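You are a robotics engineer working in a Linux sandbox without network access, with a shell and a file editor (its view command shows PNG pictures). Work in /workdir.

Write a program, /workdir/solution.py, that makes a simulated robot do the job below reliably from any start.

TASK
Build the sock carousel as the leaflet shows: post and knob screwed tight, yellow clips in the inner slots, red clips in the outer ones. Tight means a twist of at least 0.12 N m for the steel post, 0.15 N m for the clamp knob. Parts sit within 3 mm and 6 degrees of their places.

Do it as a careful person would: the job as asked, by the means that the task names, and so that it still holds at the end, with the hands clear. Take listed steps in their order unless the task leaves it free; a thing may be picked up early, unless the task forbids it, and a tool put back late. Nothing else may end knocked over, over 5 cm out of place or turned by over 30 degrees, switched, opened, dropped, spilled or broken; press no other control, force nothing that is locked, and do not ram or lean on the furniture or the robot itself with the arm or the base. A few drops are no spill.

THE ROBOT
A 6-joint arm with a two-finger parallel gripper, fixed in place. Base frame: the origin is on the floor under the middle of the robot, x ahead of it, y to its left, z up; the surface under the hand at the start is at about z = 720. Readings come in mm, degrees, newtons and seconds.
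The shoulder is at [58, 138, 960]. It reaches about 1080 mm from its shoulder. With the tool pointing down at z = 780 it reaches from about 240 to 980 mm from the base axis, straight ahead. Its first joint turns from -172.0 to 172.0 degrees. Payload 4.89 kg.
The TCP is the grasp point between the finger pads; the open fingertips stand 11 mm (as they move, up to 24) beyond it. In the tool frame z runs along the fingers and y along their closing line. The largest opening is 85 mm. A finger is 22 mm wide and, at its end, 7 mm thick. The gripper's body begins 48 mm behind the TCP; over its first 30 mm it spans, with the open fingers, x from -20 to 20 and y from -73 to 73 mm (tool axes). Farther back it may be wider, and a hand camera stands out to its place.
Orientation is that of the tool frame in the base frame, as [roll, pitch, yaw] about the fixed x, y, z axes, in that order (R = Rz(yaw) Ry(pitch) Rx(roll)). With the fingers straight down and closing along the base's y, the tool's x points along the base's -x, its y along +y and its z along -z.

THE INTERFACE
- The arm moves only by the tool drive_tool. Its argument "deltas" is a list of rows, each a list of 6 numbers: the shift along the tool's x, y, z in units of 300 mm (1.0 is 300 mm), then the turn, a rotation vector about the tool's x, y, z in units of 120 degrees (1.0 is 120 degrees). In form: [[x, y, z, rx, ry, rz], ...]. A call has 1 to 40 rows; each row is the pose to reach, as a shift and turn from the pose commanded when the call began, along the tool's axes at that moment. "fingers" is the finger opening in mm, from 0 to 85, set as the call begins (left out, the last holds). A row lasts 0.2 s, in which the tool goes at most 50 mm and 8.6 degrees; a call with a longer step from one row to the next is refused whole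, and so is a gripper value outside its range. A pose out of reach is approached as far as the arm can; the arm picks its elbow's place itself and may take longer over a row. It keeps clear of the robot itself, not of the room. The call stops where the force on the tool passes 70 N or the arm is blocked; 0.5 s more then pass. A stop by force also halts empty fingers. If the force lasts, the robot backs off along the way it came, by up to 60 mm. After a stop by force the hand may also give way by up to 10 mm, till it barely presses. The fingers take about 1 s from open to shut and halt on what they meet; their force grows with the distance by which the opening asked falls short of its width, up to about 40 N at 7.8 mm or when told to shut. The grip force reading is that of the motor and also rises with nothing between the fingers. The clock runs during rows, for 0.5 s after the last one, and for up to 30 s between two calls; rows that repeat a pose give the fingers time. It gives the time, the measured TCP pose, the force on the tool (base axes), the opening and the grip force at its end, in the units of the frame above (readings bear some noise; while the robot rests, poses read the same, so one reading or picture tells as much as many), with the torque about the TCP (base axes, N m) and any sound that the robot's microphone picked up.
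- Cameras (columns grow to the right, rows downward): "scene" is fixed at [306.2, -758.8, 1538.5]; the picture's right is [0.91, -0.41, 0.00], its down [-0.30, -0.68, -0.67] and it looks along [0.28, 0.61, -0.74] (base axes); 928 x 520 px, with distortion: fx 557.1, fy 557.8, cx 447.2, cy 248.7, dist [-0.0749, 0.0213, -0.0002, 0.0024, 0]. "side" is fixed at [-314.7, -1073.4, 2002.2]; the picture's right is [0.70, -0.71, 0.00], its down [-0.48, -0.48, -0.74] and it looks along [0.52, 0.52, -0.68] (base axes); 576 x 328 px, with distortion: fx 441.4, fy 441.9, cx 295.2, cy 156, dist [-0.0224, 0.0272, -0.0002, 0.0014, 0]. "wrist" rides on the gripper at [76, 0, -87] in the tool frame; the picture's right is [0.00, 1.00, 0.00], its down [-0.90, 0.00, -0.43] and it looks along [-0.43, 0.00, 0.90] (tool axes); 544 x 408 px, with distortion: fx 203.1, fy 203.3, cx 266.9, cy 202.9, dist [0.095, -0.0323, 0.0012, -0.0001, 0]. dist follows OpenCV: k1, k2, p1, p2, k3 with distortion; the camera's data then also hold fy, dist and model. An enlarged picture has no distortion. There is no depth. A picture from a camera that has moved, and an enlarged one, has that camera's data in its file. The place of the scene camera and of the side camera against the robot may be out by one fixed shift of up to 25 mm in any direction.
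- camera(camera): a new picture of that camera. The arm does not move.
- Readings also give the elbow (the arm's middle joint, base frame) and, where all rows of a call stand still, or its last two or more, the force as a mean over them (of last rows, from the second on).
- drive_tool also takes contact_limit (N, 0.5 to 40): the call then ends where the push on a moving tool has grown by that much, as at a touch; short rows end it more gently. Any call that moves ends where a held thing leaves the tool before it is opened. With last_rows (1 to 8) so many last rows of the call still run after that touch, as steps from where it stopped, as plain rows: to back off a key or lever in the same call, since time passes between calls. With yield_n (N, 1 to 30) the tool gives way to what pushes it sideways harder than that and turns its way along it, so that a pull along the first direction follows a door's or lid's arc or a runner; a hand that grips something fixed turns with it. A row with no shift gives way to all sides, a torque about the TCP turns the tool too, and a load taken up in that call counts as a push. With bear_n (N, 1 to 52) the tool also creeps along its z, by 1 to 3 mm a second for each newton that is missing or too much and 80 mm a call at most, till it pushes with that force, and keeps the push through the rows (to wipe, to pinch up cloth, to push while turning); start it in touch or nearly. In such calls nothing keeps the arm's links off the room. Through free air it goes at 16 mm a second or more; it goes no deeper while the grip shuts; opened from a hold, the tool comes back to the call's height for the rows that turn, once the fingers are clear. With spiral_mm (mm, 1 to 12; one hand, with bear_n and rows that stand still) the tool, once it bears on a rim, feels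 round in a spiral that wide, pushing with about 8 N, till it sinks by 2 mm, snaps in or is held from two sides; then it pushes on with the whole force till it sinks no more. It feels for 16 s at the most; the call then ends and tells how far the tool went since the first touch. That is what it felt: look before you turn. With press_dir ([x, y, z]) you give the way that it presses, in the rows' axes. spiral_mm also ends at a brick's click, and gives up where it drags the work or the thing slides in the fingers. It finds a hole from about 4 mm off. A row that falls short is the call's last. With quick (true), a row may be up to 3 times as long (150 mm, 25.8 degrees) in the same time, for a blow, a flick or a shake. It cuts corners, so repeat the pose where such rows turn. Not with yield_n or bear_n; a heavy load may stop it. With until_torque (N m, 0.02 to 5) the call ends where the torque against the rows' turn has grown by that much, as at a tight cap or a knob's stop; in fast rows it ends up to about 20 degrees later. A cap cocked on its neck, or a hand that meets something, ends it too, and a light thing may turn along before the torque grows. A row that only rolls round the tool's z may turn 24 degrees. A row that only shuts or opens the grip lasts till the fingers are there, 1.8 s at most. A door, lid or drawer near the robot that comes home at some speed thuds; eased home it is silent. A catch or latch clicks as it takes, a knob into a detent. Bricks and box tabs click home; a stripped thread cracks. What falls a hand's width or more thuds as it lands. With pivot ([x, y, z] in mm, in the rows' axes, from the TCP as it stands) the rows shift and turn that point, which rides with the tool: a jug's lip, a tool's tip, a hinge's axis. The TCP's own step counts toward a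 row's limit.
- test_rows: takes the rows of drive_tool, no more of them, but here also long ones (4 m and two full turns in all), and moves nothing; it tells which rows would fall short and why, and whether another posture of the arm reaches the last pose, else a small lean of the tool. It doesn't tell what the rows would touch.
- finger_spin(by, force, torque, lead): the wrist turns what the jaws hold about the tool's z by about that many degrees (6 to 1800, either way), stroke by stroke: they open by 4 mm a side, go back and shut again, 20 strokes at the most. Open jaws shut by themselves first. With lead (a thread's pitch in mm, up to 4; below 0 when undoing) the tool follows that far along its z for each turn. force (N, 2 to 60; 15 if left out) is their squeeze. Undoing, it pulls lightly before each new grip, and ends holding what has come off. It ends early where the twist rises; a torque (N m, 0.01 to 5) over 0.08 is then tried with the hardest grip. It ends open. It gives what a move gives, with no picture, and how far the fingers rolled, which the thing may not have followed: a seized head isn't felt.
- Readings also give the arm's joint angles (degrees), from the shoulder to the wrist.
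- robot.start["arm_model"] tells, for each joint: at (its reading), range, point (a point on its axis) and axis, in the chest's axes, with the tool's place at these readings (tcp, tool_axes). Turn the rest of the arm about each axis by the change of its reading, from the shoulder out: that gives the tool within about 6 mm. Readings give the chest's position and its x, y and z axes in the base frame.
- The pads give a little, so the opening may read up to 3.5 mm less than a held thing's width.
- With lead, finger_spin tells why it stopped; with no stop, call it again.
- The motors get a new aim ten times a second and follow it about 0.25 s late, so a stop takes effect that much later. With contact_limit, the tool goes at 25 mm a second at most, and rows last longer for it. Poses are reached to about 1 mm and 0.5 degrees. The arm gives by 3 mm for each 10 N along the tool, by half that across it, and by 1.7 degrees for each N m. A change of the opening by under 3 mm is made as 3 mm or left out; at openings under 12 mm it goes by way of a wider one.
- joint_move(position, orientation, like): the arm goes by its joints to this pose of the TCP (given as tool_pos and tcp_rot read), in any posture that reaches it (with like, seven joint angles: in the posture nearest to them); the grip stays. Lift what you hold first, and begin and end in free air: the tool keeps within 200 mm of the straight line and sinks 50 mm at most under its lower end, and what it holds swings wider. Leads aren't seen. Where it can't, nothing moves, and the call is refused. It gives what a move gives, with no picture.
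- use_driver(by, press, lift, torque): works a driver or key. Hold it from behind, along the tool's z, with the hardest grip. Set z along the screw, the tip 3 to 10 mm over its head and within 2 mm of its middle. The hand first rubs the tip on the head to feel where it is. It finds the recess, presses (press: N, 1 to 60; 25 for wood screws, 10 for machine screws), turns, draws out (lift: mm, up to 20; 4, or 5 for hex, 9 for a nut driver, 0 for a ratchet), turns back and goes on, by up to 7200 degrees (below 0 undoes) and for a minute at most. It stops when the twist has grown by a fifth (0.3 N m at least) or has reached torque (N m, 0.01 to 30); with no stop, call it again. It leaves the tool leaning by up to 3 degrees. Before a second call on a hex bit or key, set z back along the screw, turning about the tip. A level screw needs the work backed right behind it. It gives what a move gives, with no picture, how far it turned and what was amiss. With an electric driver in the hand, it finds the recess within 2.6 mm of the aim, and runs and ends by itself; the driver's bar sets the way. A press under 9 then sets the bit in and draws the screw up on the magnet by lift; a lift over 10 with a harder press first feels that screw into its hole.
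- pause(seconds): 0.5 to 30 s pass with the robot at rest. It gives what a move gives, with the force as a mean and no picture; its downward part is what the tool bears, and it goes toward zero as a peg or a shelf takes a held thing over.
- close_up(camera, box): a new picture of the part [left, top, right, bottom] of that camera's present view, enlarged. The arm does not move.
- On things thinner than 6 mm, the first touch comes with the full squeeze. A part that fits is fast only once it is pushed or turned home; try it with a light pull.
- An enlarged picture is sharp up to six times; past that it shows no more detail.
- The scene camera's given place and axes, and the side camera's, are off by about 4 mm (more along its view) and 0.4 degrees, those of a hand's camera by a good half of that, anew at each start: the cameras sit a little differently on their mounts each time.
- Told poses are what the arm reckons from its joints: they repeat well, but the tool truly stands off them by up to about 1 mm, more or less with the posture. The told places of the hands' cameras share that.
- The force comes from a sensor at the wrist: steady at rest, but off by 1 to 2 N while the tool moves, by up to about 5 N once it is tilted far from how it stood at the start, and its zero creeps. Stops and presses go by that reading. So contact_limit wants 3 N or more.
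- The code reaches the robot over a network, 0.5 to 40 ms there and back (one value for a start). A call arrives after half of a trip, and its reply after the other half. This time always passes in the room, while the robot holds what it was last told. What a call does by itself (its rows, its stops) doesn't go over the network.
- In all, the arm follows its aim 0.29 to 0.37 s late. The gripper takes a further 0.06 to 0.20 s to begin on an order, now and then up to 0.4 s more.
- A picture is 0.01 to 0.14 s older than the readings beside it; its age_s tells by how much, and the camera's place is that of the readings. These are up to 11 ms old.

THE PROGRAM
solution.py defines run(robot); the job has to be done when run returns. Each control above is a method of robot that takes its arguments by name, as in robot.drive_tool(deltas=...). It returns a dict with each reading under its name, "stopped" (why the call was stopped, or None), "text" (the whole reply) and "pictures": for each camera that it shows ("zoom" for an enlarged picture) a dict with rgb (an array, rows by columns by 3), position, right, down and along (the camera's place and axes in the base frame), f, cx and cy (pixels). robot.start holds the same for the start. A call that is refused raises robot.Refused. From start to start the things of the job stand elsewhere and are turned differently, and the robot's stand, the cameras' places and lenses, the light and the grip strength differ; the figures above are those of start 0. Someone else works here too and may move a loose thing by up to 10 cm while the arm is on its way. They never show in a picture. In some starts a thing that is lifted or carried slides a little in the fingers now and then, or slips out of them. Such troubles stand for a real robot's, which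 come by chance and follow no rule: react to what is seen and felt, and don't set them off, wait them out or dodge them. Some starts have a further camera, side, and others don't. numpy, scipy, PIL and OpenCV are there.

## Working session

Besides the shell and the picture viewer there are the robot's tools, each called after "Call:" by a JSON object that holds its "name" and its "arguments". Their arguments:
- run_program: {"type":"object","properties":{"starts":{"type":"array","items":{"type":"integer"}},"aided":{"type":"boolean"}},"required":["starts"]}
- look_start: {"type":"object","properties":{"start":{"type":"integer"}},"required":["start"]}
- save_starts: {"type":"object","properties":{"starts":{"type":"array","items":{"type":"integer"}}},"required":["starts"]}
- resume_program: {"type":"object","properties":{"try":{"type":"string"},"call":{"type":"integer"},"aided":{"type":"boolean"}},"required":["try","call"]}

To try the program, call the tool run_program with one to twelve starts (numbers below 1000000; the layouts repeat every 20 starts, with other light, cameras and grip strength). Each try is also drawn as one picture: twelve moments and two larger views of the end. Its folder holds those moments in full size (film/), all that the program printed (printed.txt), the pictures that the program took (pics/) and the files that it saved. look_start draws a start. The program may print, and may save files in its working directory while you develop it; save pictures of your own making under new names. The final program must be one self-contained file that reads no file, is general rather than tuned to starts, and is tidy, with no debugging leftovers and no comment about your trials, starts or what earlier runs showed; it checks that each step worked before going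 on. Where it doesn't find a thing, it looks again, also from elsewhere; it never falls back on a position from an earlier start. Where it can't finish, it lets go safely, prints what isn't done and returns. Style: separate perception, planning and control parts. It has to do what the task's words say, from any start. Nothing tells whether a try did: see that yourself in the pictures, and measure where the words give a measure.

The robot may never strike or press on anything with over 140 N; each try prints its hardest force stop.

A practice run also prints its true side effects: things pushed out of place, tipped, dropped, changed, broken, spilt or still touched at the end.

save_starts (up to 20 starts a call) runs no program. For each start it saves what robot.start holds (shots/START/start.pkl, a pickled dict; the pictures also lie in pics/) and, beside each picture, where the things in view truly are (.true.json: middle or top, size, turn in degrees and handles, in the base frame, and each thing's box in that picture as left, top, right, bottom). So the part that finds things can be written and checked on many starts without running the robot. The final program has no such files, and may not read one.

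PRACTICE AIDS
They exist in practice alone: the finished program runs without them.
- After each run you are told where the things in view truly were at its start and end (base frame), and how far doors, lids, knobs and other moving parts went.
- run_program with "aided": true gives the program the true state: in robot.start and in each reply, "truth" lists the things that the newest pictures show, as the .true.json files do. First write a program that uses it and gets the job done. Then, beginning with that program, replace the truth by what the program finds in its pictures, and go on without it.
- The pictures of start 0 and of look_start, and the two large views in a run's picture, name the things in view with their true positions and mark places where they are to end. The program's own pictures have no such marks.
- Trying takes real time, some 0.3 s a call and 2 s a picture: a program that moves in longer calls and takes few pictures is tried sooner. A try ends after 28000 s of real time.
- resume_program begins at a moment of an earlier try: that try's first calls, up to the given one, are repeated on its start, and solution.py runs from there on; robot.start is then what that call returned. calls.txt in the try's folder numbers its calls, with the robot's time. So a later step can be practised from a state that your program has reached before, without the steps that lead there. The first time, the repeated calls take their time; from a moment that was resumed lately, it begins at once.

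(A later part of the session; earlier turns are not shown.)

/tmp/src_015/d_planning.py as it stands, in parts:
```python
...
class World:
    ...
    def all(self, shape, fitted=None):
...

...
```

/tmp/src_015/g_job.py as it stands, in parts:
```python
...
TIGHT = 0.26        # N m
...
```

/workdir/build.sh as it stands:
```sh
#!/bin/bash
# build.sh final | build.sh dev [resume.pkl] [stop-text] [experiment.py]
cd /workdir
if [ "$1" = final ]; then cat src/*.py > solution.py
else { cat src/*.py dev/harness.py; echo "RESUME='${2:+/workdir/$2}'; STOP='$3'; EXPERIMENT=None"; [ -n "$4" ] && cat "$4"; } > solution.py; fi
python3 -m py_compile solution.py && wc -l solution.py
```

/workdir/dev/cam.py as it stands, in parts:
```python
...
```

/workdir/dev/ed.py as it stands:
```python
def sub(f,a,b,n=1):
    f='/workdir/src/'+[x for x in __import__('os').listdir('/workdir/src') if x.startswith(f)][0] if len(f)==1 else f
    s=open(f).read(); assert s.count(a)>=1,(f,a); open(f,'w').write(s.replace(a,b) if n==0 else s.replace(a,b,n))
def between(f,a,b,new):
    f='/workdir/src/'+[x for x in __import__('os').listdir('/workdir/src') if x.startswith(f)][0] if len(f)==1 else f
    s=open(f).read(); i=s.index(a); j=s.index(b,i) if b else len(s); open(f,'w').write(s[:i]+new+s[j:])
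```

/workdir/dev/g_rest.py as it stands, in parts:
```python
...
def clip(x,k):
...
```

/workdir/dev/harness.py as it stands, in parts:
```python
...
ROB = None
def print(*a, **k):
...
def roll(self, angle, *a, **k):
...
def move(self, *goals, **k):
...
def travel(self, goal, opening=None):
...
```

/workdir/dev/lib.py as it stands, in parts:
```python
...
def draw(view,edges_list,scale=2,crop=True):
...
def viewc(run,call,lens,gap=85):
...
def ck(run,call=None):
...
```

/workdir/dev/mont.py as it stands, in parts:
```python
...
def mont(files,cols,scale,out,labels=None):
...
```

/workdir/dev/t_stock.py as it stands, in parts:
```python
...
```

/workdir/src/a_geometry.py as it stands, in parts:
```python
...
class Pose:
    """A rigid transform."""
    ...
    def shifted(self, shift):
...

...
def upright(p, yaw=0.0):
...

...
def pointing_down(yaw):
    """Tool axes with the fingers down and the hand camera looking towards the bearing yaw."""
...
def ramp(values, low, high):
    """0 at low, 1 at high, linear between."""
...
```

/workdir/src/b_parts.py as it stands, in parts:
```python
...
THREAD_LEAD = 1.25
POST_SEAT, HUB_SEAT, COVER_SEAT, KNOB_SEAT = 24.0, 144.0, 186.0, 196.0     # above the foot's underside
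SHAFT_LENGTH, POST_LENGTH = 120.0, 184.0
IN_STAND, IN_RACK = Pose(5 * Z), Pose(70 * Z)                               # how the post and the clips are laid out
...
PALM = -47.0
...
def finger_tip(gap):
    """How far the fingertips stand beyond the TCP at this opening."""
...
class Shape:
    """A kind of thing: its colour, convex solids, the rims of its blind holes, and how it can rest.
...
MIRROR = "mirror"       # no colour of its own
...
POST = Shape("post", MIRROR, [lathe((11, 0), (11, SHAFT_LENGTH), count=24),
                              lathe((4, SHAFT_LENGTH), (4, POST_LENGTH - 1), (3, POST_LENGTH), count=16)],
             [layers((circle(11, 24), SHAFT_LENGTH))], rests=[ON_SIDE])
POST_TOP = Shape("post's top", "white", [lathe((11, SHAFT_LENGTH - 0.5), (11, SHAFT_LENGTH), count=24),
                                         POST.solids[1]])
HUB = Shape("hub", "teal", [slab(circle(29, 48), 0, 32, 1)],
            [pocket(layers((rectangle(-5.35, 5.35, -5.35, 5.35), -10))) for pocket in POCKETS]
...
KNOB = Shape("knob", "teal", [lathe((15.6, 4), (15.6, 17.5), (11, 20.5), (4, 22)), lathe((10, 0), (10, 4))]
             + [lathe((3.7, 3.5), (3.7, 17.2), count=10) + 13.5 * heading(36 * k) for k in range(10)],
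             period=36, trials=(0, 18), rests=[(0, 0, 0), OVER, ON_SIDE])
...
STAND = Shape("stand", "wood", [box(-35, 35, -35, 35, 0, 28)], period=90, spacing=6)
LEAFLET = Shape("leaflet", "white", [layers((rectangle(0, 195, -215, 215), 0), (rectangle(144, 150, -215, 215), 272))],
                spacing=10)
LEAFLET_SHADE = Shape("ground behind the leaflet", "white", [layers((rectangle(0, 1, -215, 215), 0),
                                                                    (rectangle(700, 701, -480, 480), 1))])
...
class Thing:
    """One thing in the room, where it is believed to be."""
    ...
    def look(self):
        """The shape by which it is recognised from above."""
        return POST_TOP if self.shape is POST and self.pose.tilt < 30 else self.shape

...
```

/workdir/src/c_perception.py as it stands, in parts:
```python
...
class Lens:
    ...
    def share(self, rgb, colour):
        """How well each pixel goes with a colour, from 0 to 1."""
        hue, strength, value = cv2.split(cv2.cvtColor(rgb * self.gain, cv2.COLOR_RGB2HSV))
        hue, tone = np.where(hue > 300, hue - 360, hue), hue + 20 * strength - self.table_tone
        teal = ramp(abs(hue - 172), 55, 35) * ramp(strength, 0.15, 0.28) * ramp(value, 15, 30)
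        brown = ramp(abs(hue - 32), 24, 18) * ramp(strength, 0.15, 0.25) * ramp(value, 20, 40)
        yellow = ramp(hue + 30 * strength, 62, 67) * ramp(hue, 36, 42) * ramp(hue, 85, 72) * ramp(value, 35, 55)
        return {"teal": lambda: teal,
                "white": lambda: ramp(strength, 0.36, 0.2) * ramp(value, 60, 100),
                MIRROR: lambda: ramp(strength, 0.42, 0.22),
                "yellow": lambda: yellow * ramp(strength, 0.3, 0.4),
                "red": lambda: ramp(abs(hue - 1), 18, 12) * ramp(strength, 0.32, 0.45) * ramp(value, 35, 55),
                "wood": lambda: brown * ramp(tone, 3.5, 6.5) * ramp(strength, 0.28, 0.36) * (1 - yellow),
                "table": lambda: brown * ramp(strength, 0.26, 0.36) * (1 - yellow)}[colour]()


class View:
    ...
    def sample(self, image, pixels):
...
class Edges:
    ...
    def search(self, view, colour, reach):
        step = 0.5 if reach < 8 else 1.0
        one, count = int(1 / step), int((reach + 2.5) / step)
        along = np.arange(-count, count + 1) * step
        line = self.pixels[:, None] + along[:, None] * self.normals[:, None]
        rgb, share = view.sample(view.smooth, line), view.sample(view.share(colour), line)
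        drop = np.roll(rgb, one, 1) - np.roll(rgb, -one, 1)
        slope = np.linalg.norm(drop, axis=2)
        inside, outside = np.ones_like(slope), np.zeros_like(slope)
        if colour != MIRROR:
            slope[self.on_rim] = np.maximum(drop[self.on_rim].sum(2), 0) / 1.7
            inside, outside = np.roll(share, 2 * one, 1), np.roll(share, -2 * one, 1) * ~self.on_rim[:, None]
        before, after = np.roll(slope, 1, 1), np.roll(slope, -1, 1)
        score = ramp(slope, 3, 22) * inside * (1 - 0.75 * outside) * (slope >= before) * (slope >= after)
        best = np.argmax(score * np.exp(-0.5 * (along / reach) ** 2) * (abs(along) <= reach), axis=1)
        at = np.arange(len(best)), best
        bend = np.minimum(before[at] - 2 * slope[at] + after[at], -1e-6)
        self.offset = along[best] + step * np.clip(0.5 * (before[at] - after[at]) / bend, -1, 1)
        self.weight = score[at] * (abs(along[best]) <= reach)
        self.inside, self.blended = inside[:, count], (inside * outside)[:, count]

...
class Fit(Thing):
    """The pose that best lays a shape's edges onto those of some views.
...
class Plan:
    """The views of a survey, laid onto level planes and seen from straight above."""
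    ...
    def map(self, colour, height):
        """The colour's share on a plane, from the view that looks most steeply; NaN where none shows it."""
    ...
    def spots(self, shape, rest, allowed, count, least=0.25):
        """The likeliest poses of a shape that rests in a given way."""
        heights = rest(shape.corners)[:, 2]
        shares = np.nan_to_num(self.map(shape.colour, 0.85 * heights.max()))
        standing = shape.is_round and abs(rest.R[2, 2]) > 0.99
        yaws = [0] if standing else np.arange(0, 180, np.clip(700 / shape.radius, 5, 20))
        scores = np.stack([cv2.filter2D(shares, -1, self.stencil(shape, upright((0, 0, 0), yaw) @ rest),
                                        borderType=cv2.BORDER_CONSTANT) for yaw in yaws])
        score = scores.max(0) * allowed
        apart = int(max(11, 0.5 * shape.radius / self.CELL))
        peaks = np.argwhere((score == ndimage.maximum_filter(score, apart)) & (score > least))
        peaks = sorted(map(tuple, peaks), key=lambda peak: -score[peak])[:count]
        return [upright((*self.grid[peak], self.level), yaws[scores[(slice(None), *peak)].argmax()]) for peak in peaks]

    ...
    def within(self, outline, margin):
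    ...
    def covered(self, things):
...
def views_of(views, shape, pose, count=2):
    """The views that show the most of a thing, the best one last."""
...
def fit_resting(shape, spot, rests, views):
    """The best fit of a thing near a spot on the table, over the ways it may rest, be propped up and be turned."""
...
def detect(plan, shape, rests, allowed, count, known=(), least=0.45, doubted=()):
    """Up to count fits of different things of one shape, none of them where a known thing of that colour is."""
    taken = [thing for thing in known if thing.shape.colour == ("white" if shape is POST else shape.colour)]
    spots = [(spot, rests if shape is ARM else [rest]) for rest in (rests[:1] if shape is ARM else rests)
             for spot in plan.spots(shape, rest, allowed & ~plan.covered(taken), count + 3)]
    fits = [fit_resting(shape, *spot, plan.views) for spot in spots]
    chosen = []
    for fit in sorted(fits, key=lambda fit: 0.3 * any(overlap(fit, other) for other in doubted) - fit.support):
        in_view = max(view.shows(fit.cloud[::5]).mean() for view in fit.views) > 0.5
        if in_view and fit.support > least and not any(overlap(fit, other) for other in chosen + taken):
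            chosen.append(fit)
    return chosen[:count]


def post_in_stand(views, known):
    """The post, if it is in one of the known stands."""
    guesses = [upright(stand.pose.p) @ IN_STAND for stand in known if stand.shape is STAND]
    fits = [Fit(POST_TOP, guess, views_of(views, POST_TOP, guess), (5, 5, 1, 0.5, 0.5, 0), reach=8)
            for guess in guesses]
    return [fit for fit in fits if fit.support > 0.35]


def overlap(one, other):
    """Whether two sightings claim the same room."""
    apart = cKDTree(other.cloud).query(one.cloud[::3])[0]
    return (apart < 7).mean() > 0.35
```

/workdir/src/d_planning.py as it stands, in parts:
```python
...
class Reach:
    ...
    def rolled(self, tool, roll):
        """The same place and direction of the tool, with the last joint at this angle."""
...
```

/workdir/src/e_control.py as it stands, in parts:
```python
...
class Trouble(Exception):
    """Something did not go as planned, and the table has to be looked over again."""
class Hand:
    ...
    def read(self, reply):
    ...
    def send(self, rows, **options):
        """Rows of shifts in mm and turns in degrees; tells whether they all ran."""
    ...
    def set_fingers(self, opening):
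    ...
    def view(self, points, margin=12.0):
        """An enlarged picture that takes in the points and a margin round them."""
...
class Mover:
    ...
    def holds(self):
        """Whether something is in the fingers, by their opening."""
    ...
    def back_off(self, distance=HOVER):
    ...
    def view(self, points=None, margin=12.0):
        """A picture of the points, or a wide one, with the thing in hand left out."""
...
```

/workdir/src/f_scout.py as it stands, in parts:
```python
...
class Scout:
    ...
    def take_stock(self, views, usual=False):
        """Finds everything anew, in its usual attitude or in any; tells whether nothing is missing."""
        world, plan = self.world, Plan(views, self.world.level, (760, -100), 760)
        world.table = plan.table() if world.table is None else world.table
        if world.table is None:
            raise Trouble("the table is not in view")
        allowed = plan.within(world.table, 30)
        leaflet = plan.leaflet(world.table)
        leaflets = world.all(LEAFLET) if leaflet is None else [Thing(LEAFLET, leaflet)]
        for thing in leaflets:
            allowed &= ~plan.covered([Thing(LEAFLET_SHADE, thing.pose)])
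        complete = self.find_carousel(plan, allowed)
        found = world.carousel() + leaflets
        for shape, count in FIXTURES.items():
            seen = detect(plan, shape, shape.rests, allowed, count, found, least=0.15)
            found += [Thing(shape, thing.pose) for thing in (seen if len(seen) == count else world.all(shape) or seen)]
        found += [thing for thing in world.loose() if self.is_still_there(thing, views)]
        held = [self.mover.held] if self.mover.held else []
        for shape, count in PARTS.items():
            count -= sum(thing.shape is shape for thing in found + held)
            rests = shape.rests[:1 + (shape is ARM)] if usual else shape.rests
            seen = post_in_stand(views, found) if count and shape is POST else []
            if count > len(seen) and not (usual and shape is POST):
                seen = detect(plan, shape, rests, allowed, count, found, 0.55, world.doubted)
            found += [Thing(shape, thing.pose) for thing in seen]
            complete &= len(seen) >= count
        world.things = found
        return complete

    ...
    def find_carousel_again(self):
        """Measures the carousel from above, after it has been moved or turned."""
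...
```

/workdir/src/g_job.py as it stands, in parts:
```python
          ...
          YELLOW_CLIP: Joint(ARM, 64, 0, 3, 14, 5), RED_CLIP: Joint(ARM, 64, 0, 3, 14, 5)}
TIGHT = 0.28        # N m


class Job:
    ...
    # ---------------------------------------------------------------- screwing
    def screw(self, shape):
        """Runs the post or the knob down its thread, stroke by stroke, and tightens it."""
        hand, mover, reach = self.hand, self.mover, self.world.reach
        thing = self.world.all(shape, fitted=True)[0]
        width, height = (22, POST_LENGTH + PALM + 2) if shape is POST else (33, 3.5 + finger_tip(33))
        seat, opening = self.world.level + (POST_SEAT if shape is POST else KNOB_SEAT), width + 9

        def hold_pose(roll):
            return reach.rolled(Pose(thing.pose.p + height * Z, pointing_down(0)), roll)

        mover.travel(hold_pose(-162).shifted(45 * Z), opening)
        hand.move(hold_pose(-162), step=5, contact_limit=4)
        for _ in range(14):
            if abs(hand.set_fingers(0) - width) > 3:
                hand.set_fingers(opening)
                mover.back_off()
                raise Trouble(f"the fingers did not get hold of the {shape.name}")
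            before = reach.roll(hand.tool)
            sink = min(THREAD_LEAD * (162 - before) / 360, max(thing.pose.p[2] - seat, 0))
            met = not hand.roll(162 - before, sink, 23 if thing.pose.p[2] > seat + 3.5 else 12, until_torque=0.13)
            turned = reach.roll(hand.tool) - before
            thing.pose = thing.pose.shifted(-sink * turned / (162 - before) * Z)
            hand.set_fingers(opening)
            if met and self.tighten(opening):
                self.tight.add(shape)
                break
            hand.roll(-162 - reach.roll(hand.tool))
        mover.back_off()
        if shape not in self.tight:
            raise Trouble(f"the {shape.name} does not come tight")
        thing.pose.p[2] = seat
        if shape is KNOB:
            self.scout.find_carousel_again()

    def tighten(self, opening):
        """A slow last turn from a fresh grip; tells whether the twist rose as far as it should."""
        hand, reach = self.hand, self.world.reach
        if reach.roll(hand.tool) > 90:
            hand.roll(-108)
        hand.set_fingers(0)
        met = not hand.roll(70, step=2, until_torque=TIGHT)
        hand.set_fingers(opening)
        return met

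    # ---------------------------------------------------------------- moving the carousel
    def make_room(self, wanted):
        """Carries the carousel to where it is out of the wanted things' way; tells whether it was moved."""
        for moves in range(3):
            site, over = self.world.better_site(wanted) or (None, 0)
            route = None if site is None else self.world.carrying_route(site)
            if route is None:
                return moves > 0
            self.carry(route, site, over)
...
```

View /tmp/v/a.png

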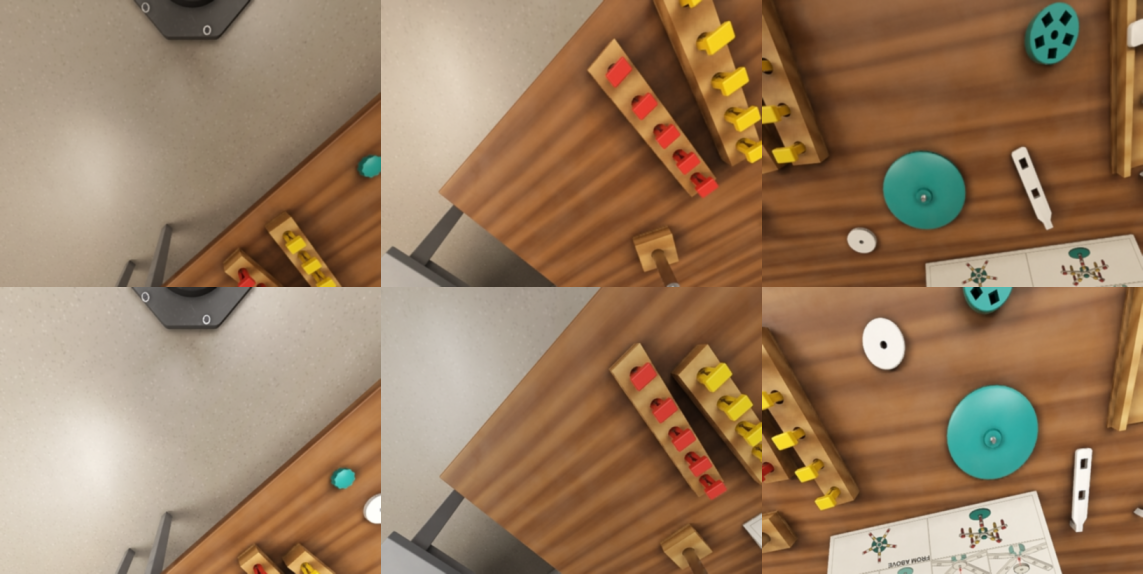

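```bash
cd /workdir && python3 - <<'E'
exec(open('dev/ed.py').read())
between('c','def post_in_stand','def overlap','''def post_in_stand(views, known, doubted):
    """The post, if it is seen in a stand or no view tells against it."""
    guesses = [upright(stand.pose.p) @ IN_STAND for stand in known if stand.shape is STAND]
    fits = [Fit(POST_TOP, guess, views_of(views, POST_TOP, guess), (5, 5, 1, 0.5, 0.5, 0), reach=8)
            for guess in guesses]
    return [fit for fit in fits
            if fit.support > 0.35 or fit.seen < 20 and not any(overlap(fit, other) for other in doubted)]


''')
sub('f','post_in_stand(views, found)','post_in_stand(views, found, world.doubted)')
E
cat > /tmp/t5.py <<'E'
exec(open('/workdir/dev/lib.py').read())
job=ck('015_start2',96); w=job.world; w.doubted=[]; lens=job.hand.lens
calls=[int(l.split()[0]) for l in open('runs/015_start2/calls.txt') if 'close_up' in l]; calls=[c for c in calls if 85<=c<=96]; print(calls)
vs=[viewc('015_start2',c,lens) for c in calls]
plan=Plan(vs,w.level,(760,-100),760); allowed=plan.within(w.table,30)
for t in w.all(LEAFLET): allowed&=~plan.covered([Thing(LEAFLET_SHADE,t.pose)])
known=[t for t in w.things if t.shape is not POST]
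taken=[t for t in known if t.shape.colour=='white']
t0=time.time(); sp=plan.spots(POST,POST.rests[0],allowed&~plan.covered(taken),6,0.1); print(time.time()-t0)
ims=[]
for s in sp:
    f=fit_resting(POST,s,POST.rests,vs); print(s.p,s.yaw,'%.2f n%d'%(f.support,f.seen),f.middle); ims.append(draw(f.views[-1],f.found[-1:],3))
m=np.nan_to_num(plan.map(MIRROR,20))*allowed
ims.append(cv2.cvtColor((m*255).astype(np.uint8),cv2.COLOR_GRAY2BGR))
mont(ims,4,0.8,'/tmp/v/a.png')
E
python3 /tmp/t5.py
```

```text
[86, 88, 90, 92, 94, 96]
0.8105602264404297
[ 752.5  -565.    718.82] 60.43908450127582 0.48 n95 [ 751.13 -567.01  729.83]
[640.   215.   718.82] 45.329313375956865 0.41 n136 [639.27 216.39 729.93]
[372.5   40.   718.82] 173.76236794116798 0.45 n151 [371.52  38.51 729.68]
[747.5   15.   718.82] 158.65259681584902 0.39 n119 [748.94  15.06 729.88]
[ 957.5  -797.5   718.82] 90.65862675191373 0.47 n33 [ 958.96 -805.28  729.84]
[ 915.   -797.5   718.82] 90.65862675191373 0.47 n48 [ 920.29 -802.39  729.84]
```

View /tmp/v/a.png

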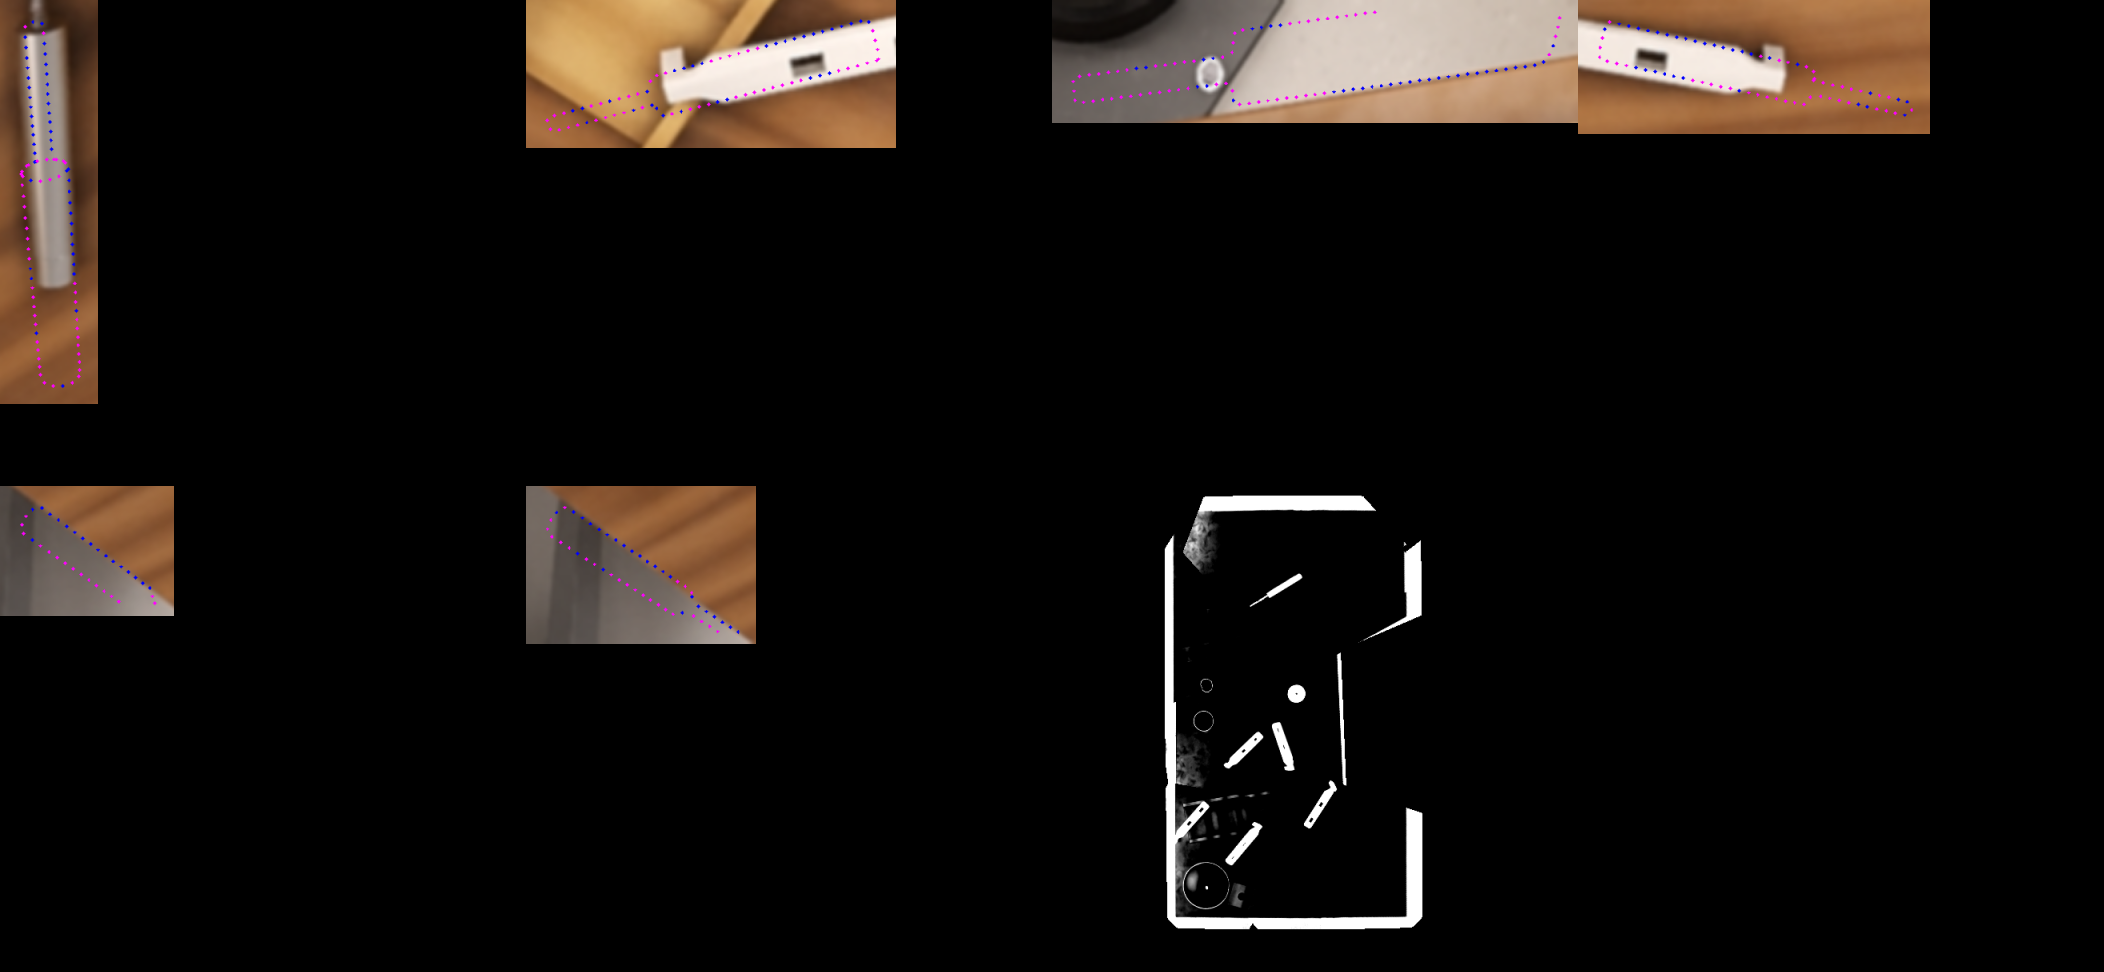

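```bash
cd /workdir && python3 - <<'E'
exec(open('dev/ed.py').read())
sub('c','''        yaws = [0] if standing else np.arange(0, 180, np.clip(700 / shape.radius, 5, 20))''','''        yaws = [0] if standing else np.arange(0, 360 if shape is POST else 180, np.clip(700 / shape.radius, 5, 20))''')
sub('f','plan.within(world.table, 30)','plan.within(world.table, 8)')
E
sed -i 's/within(w.table,30)/within(w.table,8)/; s/,6,0.1)/,3,0.1)/; s/^ims.append(cv2.cvt.*//' /tmp/t5.py; python3 /tmp/t5.py
```

```text
[86, 88, 90, 92, 94, 96]
1.1768207550048828
[ 700.   -535.    718.82] -118.24366199489671 0.63 n114 [ 697.44 -534.36  729.78]
[ 752.5  -565.    718.82] 60.43908450127582 0.48 n95 [ 751.13 -567.01  729.83]
[640.   215.   718.82] 45.329313375956865 0.41 n136 [639.27 216.39 729.93]
```

View /tmp/v/a.png

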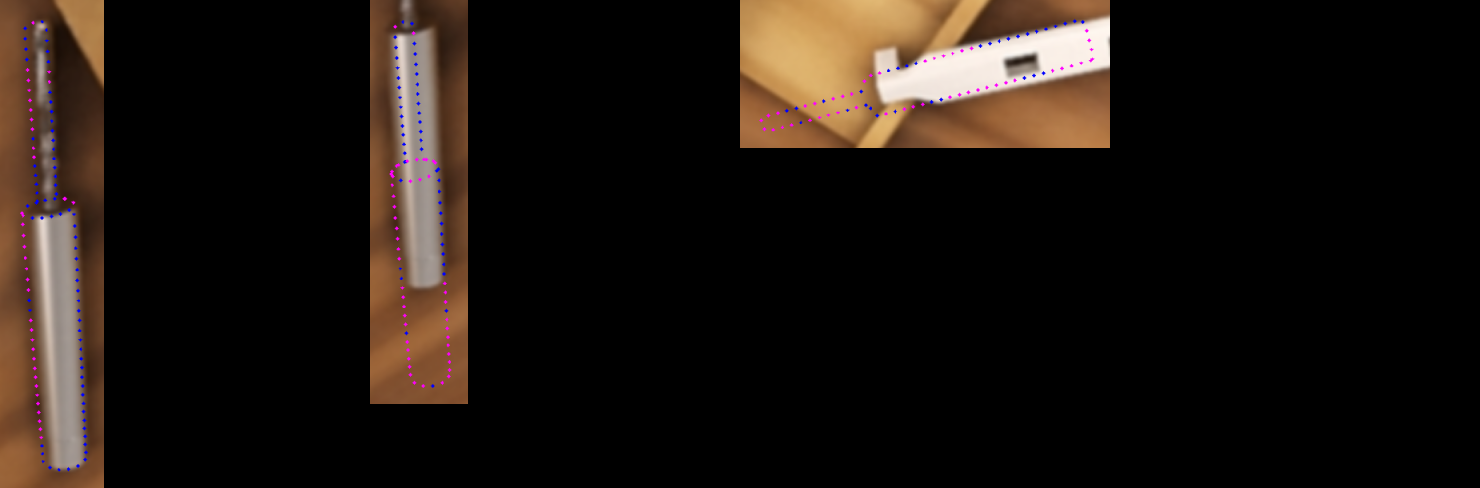

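```bash
cd /workdir && python3 - <<'E'
exec(open('dev/ed.py').read())
sub('b','''HUB = Shape("hub"''','''POST_GLEAM = Shape("lying post's bright stripe", "grey", [solid * (0.72, 0.72, 1) for solid in POST.solids])
HUB = Shape("hub"''')
sub('b','''        return POST_TOP if self.shape is POST and self.pose.tilt < 30 else self.shape''','''        return self.shape if self.shape is not POST else POST_TOP if self.pose.tilt < 30 else POST_GLEAM''')
sub('c','MIRROR: lambda: ramp(strength, 0.42, 0.22),','"grey": lambda: ramp(strength, 0.45, 0.25),')
sub('c','''        rgb, share = view.sample(view.smooth, line), view.sample(view.share(colour), line)
''','''        rgb = view.sample(view.smooth, line)
''')
sub('c','''        if colour != MIRROR:
''','''        if colour != MIRROR:
            share = view.sample(view.share(colour), line)
''')
sub('c','''    taken = [thing for thing in known if thing.shape.colour == ("white" if shape is POST else shape.colour)]''','''    taken = [thing for thing in known if thing.shape.colour == shape.colour.replace("grey", "white")]''')
sub('c','360 if shape is POST else 180','360 if shape is POST_GLEAM else 180')
sub('f','''                seen = detect(plan, shape, rests, allowed, count, found, 0.55, world.doubted)''','''                look = POST_GLEAM if shape is POST else shape
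                seen = detect(plan, look, rests, allowed, count, found, 0.55, world.doubted)''')
E
sed -i 's/plan.spots(POST,/plan.spots(POST_GLEAM,/; s/fit_resting(POST,/fit_resting(POST_GLEAM,/; s/^mont.*//' /tmp/t5.py; python3 /tmp/t5.py;  python3 dev/t_stock.py 0 1 2 5 & python3 dev/t_stock.py 9 13 15 18 > /tmp/o2; wait; cat /tmp/o2
```

```text
[86, 88, 90, 92, 94, 96]
1.1507031917572021
[ 697.5  -532.5   718.82] -124.99961708415829 0.84 n98 [ 699.85 -533.01  729.92]
[ 752.5  -565.    718.82] 60.645260107313995 0.69 n78 [ 756.89 -567.69  729.82]
[ 912.5  -795.    718.82] 90.967890160971 0.66 n48 [ 913.75 -799.32  729.83]
0 True 19 ['arm d4 y1 t10/10', 'arm d3 y0 t10/10', 'arm d4 y1 t13/10', 'arm d4 y-0 t17/16', 'arm d7 y-1 t15/14'] 8.7s
0 True 19 ['arm d4 y1 t10/10', 'arm d3 y0 t10/10', 'arm d4 y1 t13/10', 'arm d5 y-0 t17/16', 'arm d7 y-1 t15/14'] 3.8s
1 True 19 ['arm d7 y-0 t14/13', 'arm d5 y-0 t10/10', 'arm d4 y-0 t0/0', 'arm d5 y-0 t10/10', 'arm d10 y0 t2/1'] 8.7s
1 True 19 ['arm d7 y-0 t14/13', 'arm d5 y-0 t11/10', 'arm d4 y-0 t0/0', 'arm d5 y-0 t10/10', 'arm d7 y0 t1/1'] 4.1s
2 True 19 ['arm d7 y-0 t11/10', 'arm d6 y-0 t10/10', 'arm d6 y0 t11/10', 'arm d9 y1 t14/21', 'arm d5 y-1 t173/162'] 8.5s
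2 True 19 ['arm d7 y-0 t11/10', 'arm d6 y-0 t10/10', 'arm d6 y0 t11/10', 'arm d9 y1 t15/21', 'arm d27 y-1 t7/162'] 4.1s
5 True 19 ['arm d2 y0 t1/0', 'arm d5 y0 t1/0', 'arm d2 y1 t17/17', 'arm d10 y-1 t12/10', 'arm d6 y1 t9/10'] 8.7s
5 True 19 ['arm d2 y0 t1/0', 'arm d5 y0 t1/0', 'arm d2 y1 t17/17', 'arm d9 y-1 t12/10', 'arm d6 y1 t9/10'] 4.0s
9 True 19 ['arm d3 y-1 t11/10', 'arm d9 y-0 t178/180', 'arm d2 y0 t11/10', 'arm d3 y0 t11/10', 'arm d3 y0 t10/10'] 8.9s
9 True 19 ['arm d3 y-1 t11/10', 'arm d9 y-0 t177/180', 'arm d2 y0 t11/10', 'arm d4 y0 t11/10', 'arm d3 y0 t10/10'] 3.9s
13 True 19 ['arm d2 y-0 t10/10', 'arm d2 y0 t11/10', 'arm d2 y-0 t13/13', 'arm d1 y0 t1/0', 'arm d8 y-1 t14/14'] 8.3s
13 True 19 ['arm d2 y-0 t10/10', 'arm d2 y0 t11/10', 'arm d2 y-0 t13/13', 'arm d1 y0 t1/0', 'arm d8 y-1 t14/14'] 4.0s
15 True 19 ['arm d1 y0 t9/10', 'arm d7 y0 t14/10', 'arm d7 y1 t178/176', 'arm d8 y-1 t16/13', 'arm d13 y-1 t13/10'] 8.7s
15 True 19 ['arm d2 y0 t10/10', 'arm d7 y0 t14/10', 'arm d8 y1 t177/176', 'arm d7 y-1 t16/13', 'arm d13 y-1 t13/10'] 4.1s
18 True 19 ['arm d3 y1 t12/10', 'arm d2 y0 t10/10', 'arm d4 y-0 t2/2', 'arm d3 y1 t9/10', 'arm d4 y0 t18/20'] 8.5s
18 True 19 ['arm d3 y1 t12/10', 'arm d2 y0 t10/10', 'arm d3 y-0 t2/2', 'arm d2 y1 t10/10', 'arm d3 y-0 t18/20'] 3.9sTraceback (most recent call last):
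  File "/tmp/t5.py", line 13, in <module>
    m=np.nan_to_num(plan.map(MIRROR,20))*allowed
                    ~~~~~~~~^^^^^^^^^^^
  File "<string>", line 574, in map
  File "<string>", line 388, in share
  File "<string>", line 362, in share
KeyError: 'mirror'
```

```bash
cd /workdir && grep -n "STEP screw\|tighten\|stroke" runs/015_start5/log.txt | cut -c1-170; ls runs/015_start5/ck* | tr '\n' ' '
```

```text
23:[57 151s] STEP screw the post tight
25:[61 165s] stroke 0 324.6842789678239 [-0.02  0.01  0.02] [-1.  -2.6  0.6] [ 795.3 -120.5  886.1] 3.4471850010265825
26:[65 177s] stroke 1 323.9858736890525 [0.02 0.06 0.02] [-0.7 -2.9  0.2] [ 794.9 -120.7  885. ] 2.322234050717384
27:[69 189s] stroke 2 323.9753637738322 [0.01 0.04 0.02] [-0.2 -1.1  0.3] [ 795.4 -120.8  884. ] 1.197319593169368
28:[73 202s] stroke 3 324.4509768650289 [0.   0.04 0.02] [-0.7 -2.9  0.6] [ 795.  -120.5  882.7] 0.0707537012768853
30:[77 211s] stroke 4 129.52621430743835 [ 0.01  0.06 -0.15] [ 0.9 -0.5  0.3] [ 795.9 -120.5  882.3] 0.042500519916757185
32:[80 217s] tighten True 14.310914035297323 0.01 [ 0.03  0.02 -0.21]
123:[218 459s] STEP screw the knob tight
125:[222 473s] stroke 0 324.1591430074191 [-0.01  0.04  0.04] [-0.4 -2.5  0.6] [792.7 -98.4 949.9] 7.699909154878696
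126:[226 483s] stroke 1 324.3470143064635 [ 0.   -0.03  0.04] [-0.4 -2.2  0.4] [792.7 -98.7 949.1] 6.573704244092369
127:[230 493s] stroke 2 324.1135584245876 [ 0.   -0.01  0.04] [-1.4 -1.9  0.4] [792.3 -98.8 947.8] 5.448309944006951
128:[234 503s] stroke 3 324.6134769971096 [ 0.02 -0.01  0.04] [-0.9 -2.7  0.4] [792.5 -98.8 946.6] 4.321179815544724
129:[238 513s] stroke 4 323.8998846377939 [0.01 0.   0.03] [-0.9 -2.7  0.5] [792.5 -98.9 945.6] 3.196527438330122
130:[242 526s] stroke 5 324.84430243891455 [0.12 0.07 0.03] [-1.2 -2.7  0.8] [792.2 -99.  944.1] 2.068595832639403
132:[246 537s] stroke 6 233.58122183607887 [-0.01 -0.08 -0.19] [0.  2.3 1.3] [ 792.  -100.1  943.9] 1.2575499234864083
134:[249 541s] tighten True 3.5146611078519214 0.01 [-0.02  0.06 -0.13]
runs/015_start5/ck0000.pkl runs/015_start5/ck0032.pkl runs/015_start5/ck0057.pkl runs/015_start5/ck0082.pkl runs/015_start5/ck0095.pkl runs/015_start5/ck0109.pkl runs/015_start5/ck0123.pkl runs/015_start5/ck0137.pkl runs/015_start5/ck0151.pkl runs/015_start5/ck0168.pkl runs/015_start5/ck0179.pkl runs/015_start5/ck0191.pkl runs/015_start5/ck0204.pkl runs/015_start5/ck0218.pkl runs/015_start5/ck0254.pkl runs/015_start5/ck0268.pkl runs/015_start5/ck0270.pkl runs/015_start5/ck0294.pkl runs/015_start5/ck0308.pkl runs/015_start5/ck0322.pkl runs/015_start5/ck0335.pkl runs/015_start5/ck0348.pkl runs/015_start5/ck0362.pkl runs/015_start5/ck0375.pkl runs/015_start5/ck0388.pkl runs/015_start5/ck0401.pkl runs/015_start5/ck0414.pkl runs/015_start5/ck0418.pkl runs/015_start5/ck0419.pkl 
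```

```bash
cd /workdir && cat > exp/knob.py <<'E'
def EXPERIMENT(job):
    h = job.hand; h.read(ROB.start); r = job.world.reach
    h.set_fingers(42); h.roll(-150); builtins.print('rest', h.torque)
    def probe(n, step):
        h.set_fingers(0); a0 = r.roll(h.tool); out = []
        for i in range(n):
            h.send([[0, 0, 0, 0, 0, step]] * 3); out.append('%.1f:%.2f' % (r.roll(h.tool) - a0, h.torque[2]))
            if abs(h.torque[2]) > 0.6: break
        builtins.print(' '.join(out)); h.set_fingers(42)
    probe(3, 1.5)
    for k in range(2):
        h.set_fingers(0); a0 = r.roll(h.tool); met = not h.roll(70, step=2, until_torque=0.28); builtins.print('until', met, r.roll(h.tool) - a0, h.torque, ROB.last['stopped']); h.set_fingers(42)
    probe(16, 1.5)
    probe(14, -1.5)
    probe(24, 3)
E
./build.sh dev runs/015_start5/ck0218.pkl "" exp/knob.py
```

```text
2090 solution.py
```

Call:
{"name": "resume_program", "arguments": {"try": "015_start5", "call": 246}}

```text
start 5: the program ran to its end; ended at 616 s after 61 calls; force stops 0; side effects: none; picture: runs/016_start5/film.png
truly, at the start (base frame, mm): carousel foot middle [907.0, -211.0, 738.0], turned 127.0 degrees; pocketed hub middle [725.0, -2.0, 736.0], turned -96.0 degrees; white carousel arm middle [677.0, 151.0, 742.0], turned -80.0 degrees; white carousel arm middle [730.0, 160.0, 742.0], turned -80.0 degrees; white carousel arm middle [934.0, -21.0, 726.0], turned -162.0 degrees; white carousel arm middle [823.0, 209.0, 741.0], turned -96.0 degrees; white carousel arm middle [989.0, 218.0, 726.0], turned 47.0 degrees; round hub cover middle [986.0, -359.0, 725.0], turned -174.0 degrees; yellow sock clip middle [592.0, -356.0, 764.0], turned -94.0 degrees; yellow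 sock clip middle [642.0, -360.0, 764.0], turned -94.0 degrees; yellow sock clip middle [692.0, -364.0, 764.0], turned -94.0 degrees; yellow sock clip middle [742.0, -368.0, 764.0], turned -94.0 degrees; yellow sock clip middle [792.0, -372.0, 764.0], turned -94.0 degrees; red sock clip middle [594.0, -459.0, 764.0], turned -86.0 degrees; red sock clip middle [644.0, -456.0, 764.0], turned -86.0 degrees; red sock clip middle [694.0, -453.0, 764.0], turned -86.0 degrees
truly, at the end (base frame, mm): carousel foot middle [792.0, -100.0, 738.0], turned 132.0 degrees; pocketed hub middle [792.0, -99.0, 880.0], turned -119.0 degrees; white carousel arm middle [775.0, -186.0, 888.0], turned -101.0 degrees; white carousel arm middle [857.0, -39.0, 888.0], turned 43.0 degrees; white carousel arm middle [869.0, -142.0, 888.0], turned -29.0 degrees; white carousel arm middle [755.0, -19.0, 888.0], turned 115.0 degrees; white carousel arm middle [704.0, -109.0, 888.0], turned -173.0 degrees; round hub cover middle [792.0, -100.0, 911.0], turned 164.0 degrees; yellow sock clip middle [592.0, -356.0, 764.0], turned -94.0 degrees; yellow sock clip middle [642.0, -360.0, 764.0], turned -94.0 degrees; yellow sock clip middle [692.0, -364.0, 764.0], turned -94.0 degrees; yellow sock clip middle [742.0, -368.0, 764.0], turned -94.0 degrees; yellow sock clip middle [792.0, -372.0, 764.0], turned -94.0 degrees; red sock clip middle [594.0, -459.0, 764.0], turned -86.0 degrees; red sock clip middle [644.0, -456.0, 764.0], turned -86.0 degrees; red sock clip middle [694.0, -453.0, 764.0], turned -86.0 degrees
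rest [-0.03 -0.04  0.02]
1.2:0.17 2.9:0.20 4.2:0.17
until True 13.490417290774857 [-0.06 -0.01 -0.22] stopped in row 9: the torque grew by the amount asked; the commanded pose is now the measured one
until True 2.40535345335951 [-0.08 -0.09 -0.21] stopped in row 3: the torque grew by the amount asked; the commanded pose is now the measured one
1.1:0.22 2.6:0.29 3.9:0.32 5.4:0.32 7.0:0.32 8.5:0.31 10.0:0.35 11.5:0.35 12.9:0.37 14.3:0.39 15.7:0.40 17.1:0.40 18.9:0.43 20.2:0.45 21.4:0.44 23.2:0.48
-0.7:-0.17 -2.6:-0.17 -3.8:-0.17 -5.6:-0.17 -6.8:-0.16 -8.5:-0.16 -9.8:-0.18 -11.5:-0.13 -12.9:-0.16 -14.4:-0.14 -16.0:-0.11 -17.5:-0.11 -18.9:-0.08 -20.5:-0.09
2.6:0.13 5.4:0.15 8.2:0.17 11.6:0.20 14.3:0.21 17.5:0.21 20.0:0.42 22.9:0.48 25.7:0.48 28.9:0.50 31.4:0.59 34.5:0.62
```

```bash
cd /workdir && python3 - <<'E'
exec(open('dev/ed.py').read())
sub('g','TIGHT = 0.28        # N m\n','TIGHT = {POST: 0.32, KNOB: 0.29}        # N m\n')
between('g','    def screw(self','    # ---------------------------------------------------------------- moving','''    def screw(self, shape):
        """Runs the post or the knob down its thread, stroke by stroke, and tightens it."""
        hand, mover, reach = self.hand, self.mover, self.world.reach
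        thing = self.world.all(shape, fitted=True)[0]
        width, height = (22, POST_LENGTH + PALM + 2) if shape is POST else (33, 3.5 + finger_tip(33))
        seat, opening = self.world.level + (POST_SEAT if shape is POST else KNOB_SEAT), width + 9
        tool = reach.rolled(Pose(thing.pose.p + height * Z, pointing_down(0)), -STROKE)
        mover.travel(tool.shifted(45 * Z), opening)
        hand.move(tool, step=5, contact_limit=4)
        for _ in range(14):
            if abs(hand.set_fingers(0) - width) > 3:
                break
            before, left = reach.roll(hand.tool), max(thing.pose.p[2] - seat, 0)
            sink = min(THREAD_LEAD * (STROKE - before) / 360, left)
            met = not hand.roll(STROKE - before, sink, 23 if left > 3.5 else 12, until_torque=0.13)
            sink *= (reach.roll(hand.tool) - before) / (STROKE - before)
            if met and left - sink > 3.5:
                hand.roll(-STROKE - reach.roll(hand.tool), -sink)
                continue
            thing.pose = thing.pose.shifted(-sink * Z)
            hand.set_fingers(opening)
            if met and self.tighten(TIGHT[shape], opening):
                self.tight.add(shape)
                break
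            hand.roll(-STROKE - reach.roll(hand.tool))
        hand.set_fingers(opening)
        mover.back_off()
        if shape not in self.tight:
            raise Trouble(f"the {shape.name} does not come tight")
        thing.pose.p[2] = seat
        if shape is KNOB:
            self.scout.find_carousel_again()

    def tighten(self, torque, opening):
        """A slow last turn from a fresh grip; tells whether the twist rose as it should and the thread holds."""
        hand = self.hand
        if self.world.reach.roll(hand.tool) > 90:
            hand.roll(-108)
        rest = hand.torque[2]
        hand.set_fingers(0)
        met = not hand.roll(70, step=2, until_torque=torque)
        is_tight = abs(hand.torque[2] - rest) > (0.09 if met else 0.22)
        hand.set_fingers(opening)
        return is_tight

''')
sub('g','''# N m
''','''# N m
STROKE = 162.0                          # the last joint turns from minus to plus this angle
''')
E
./build.sh dev
```

```text
2077 solution.py
```

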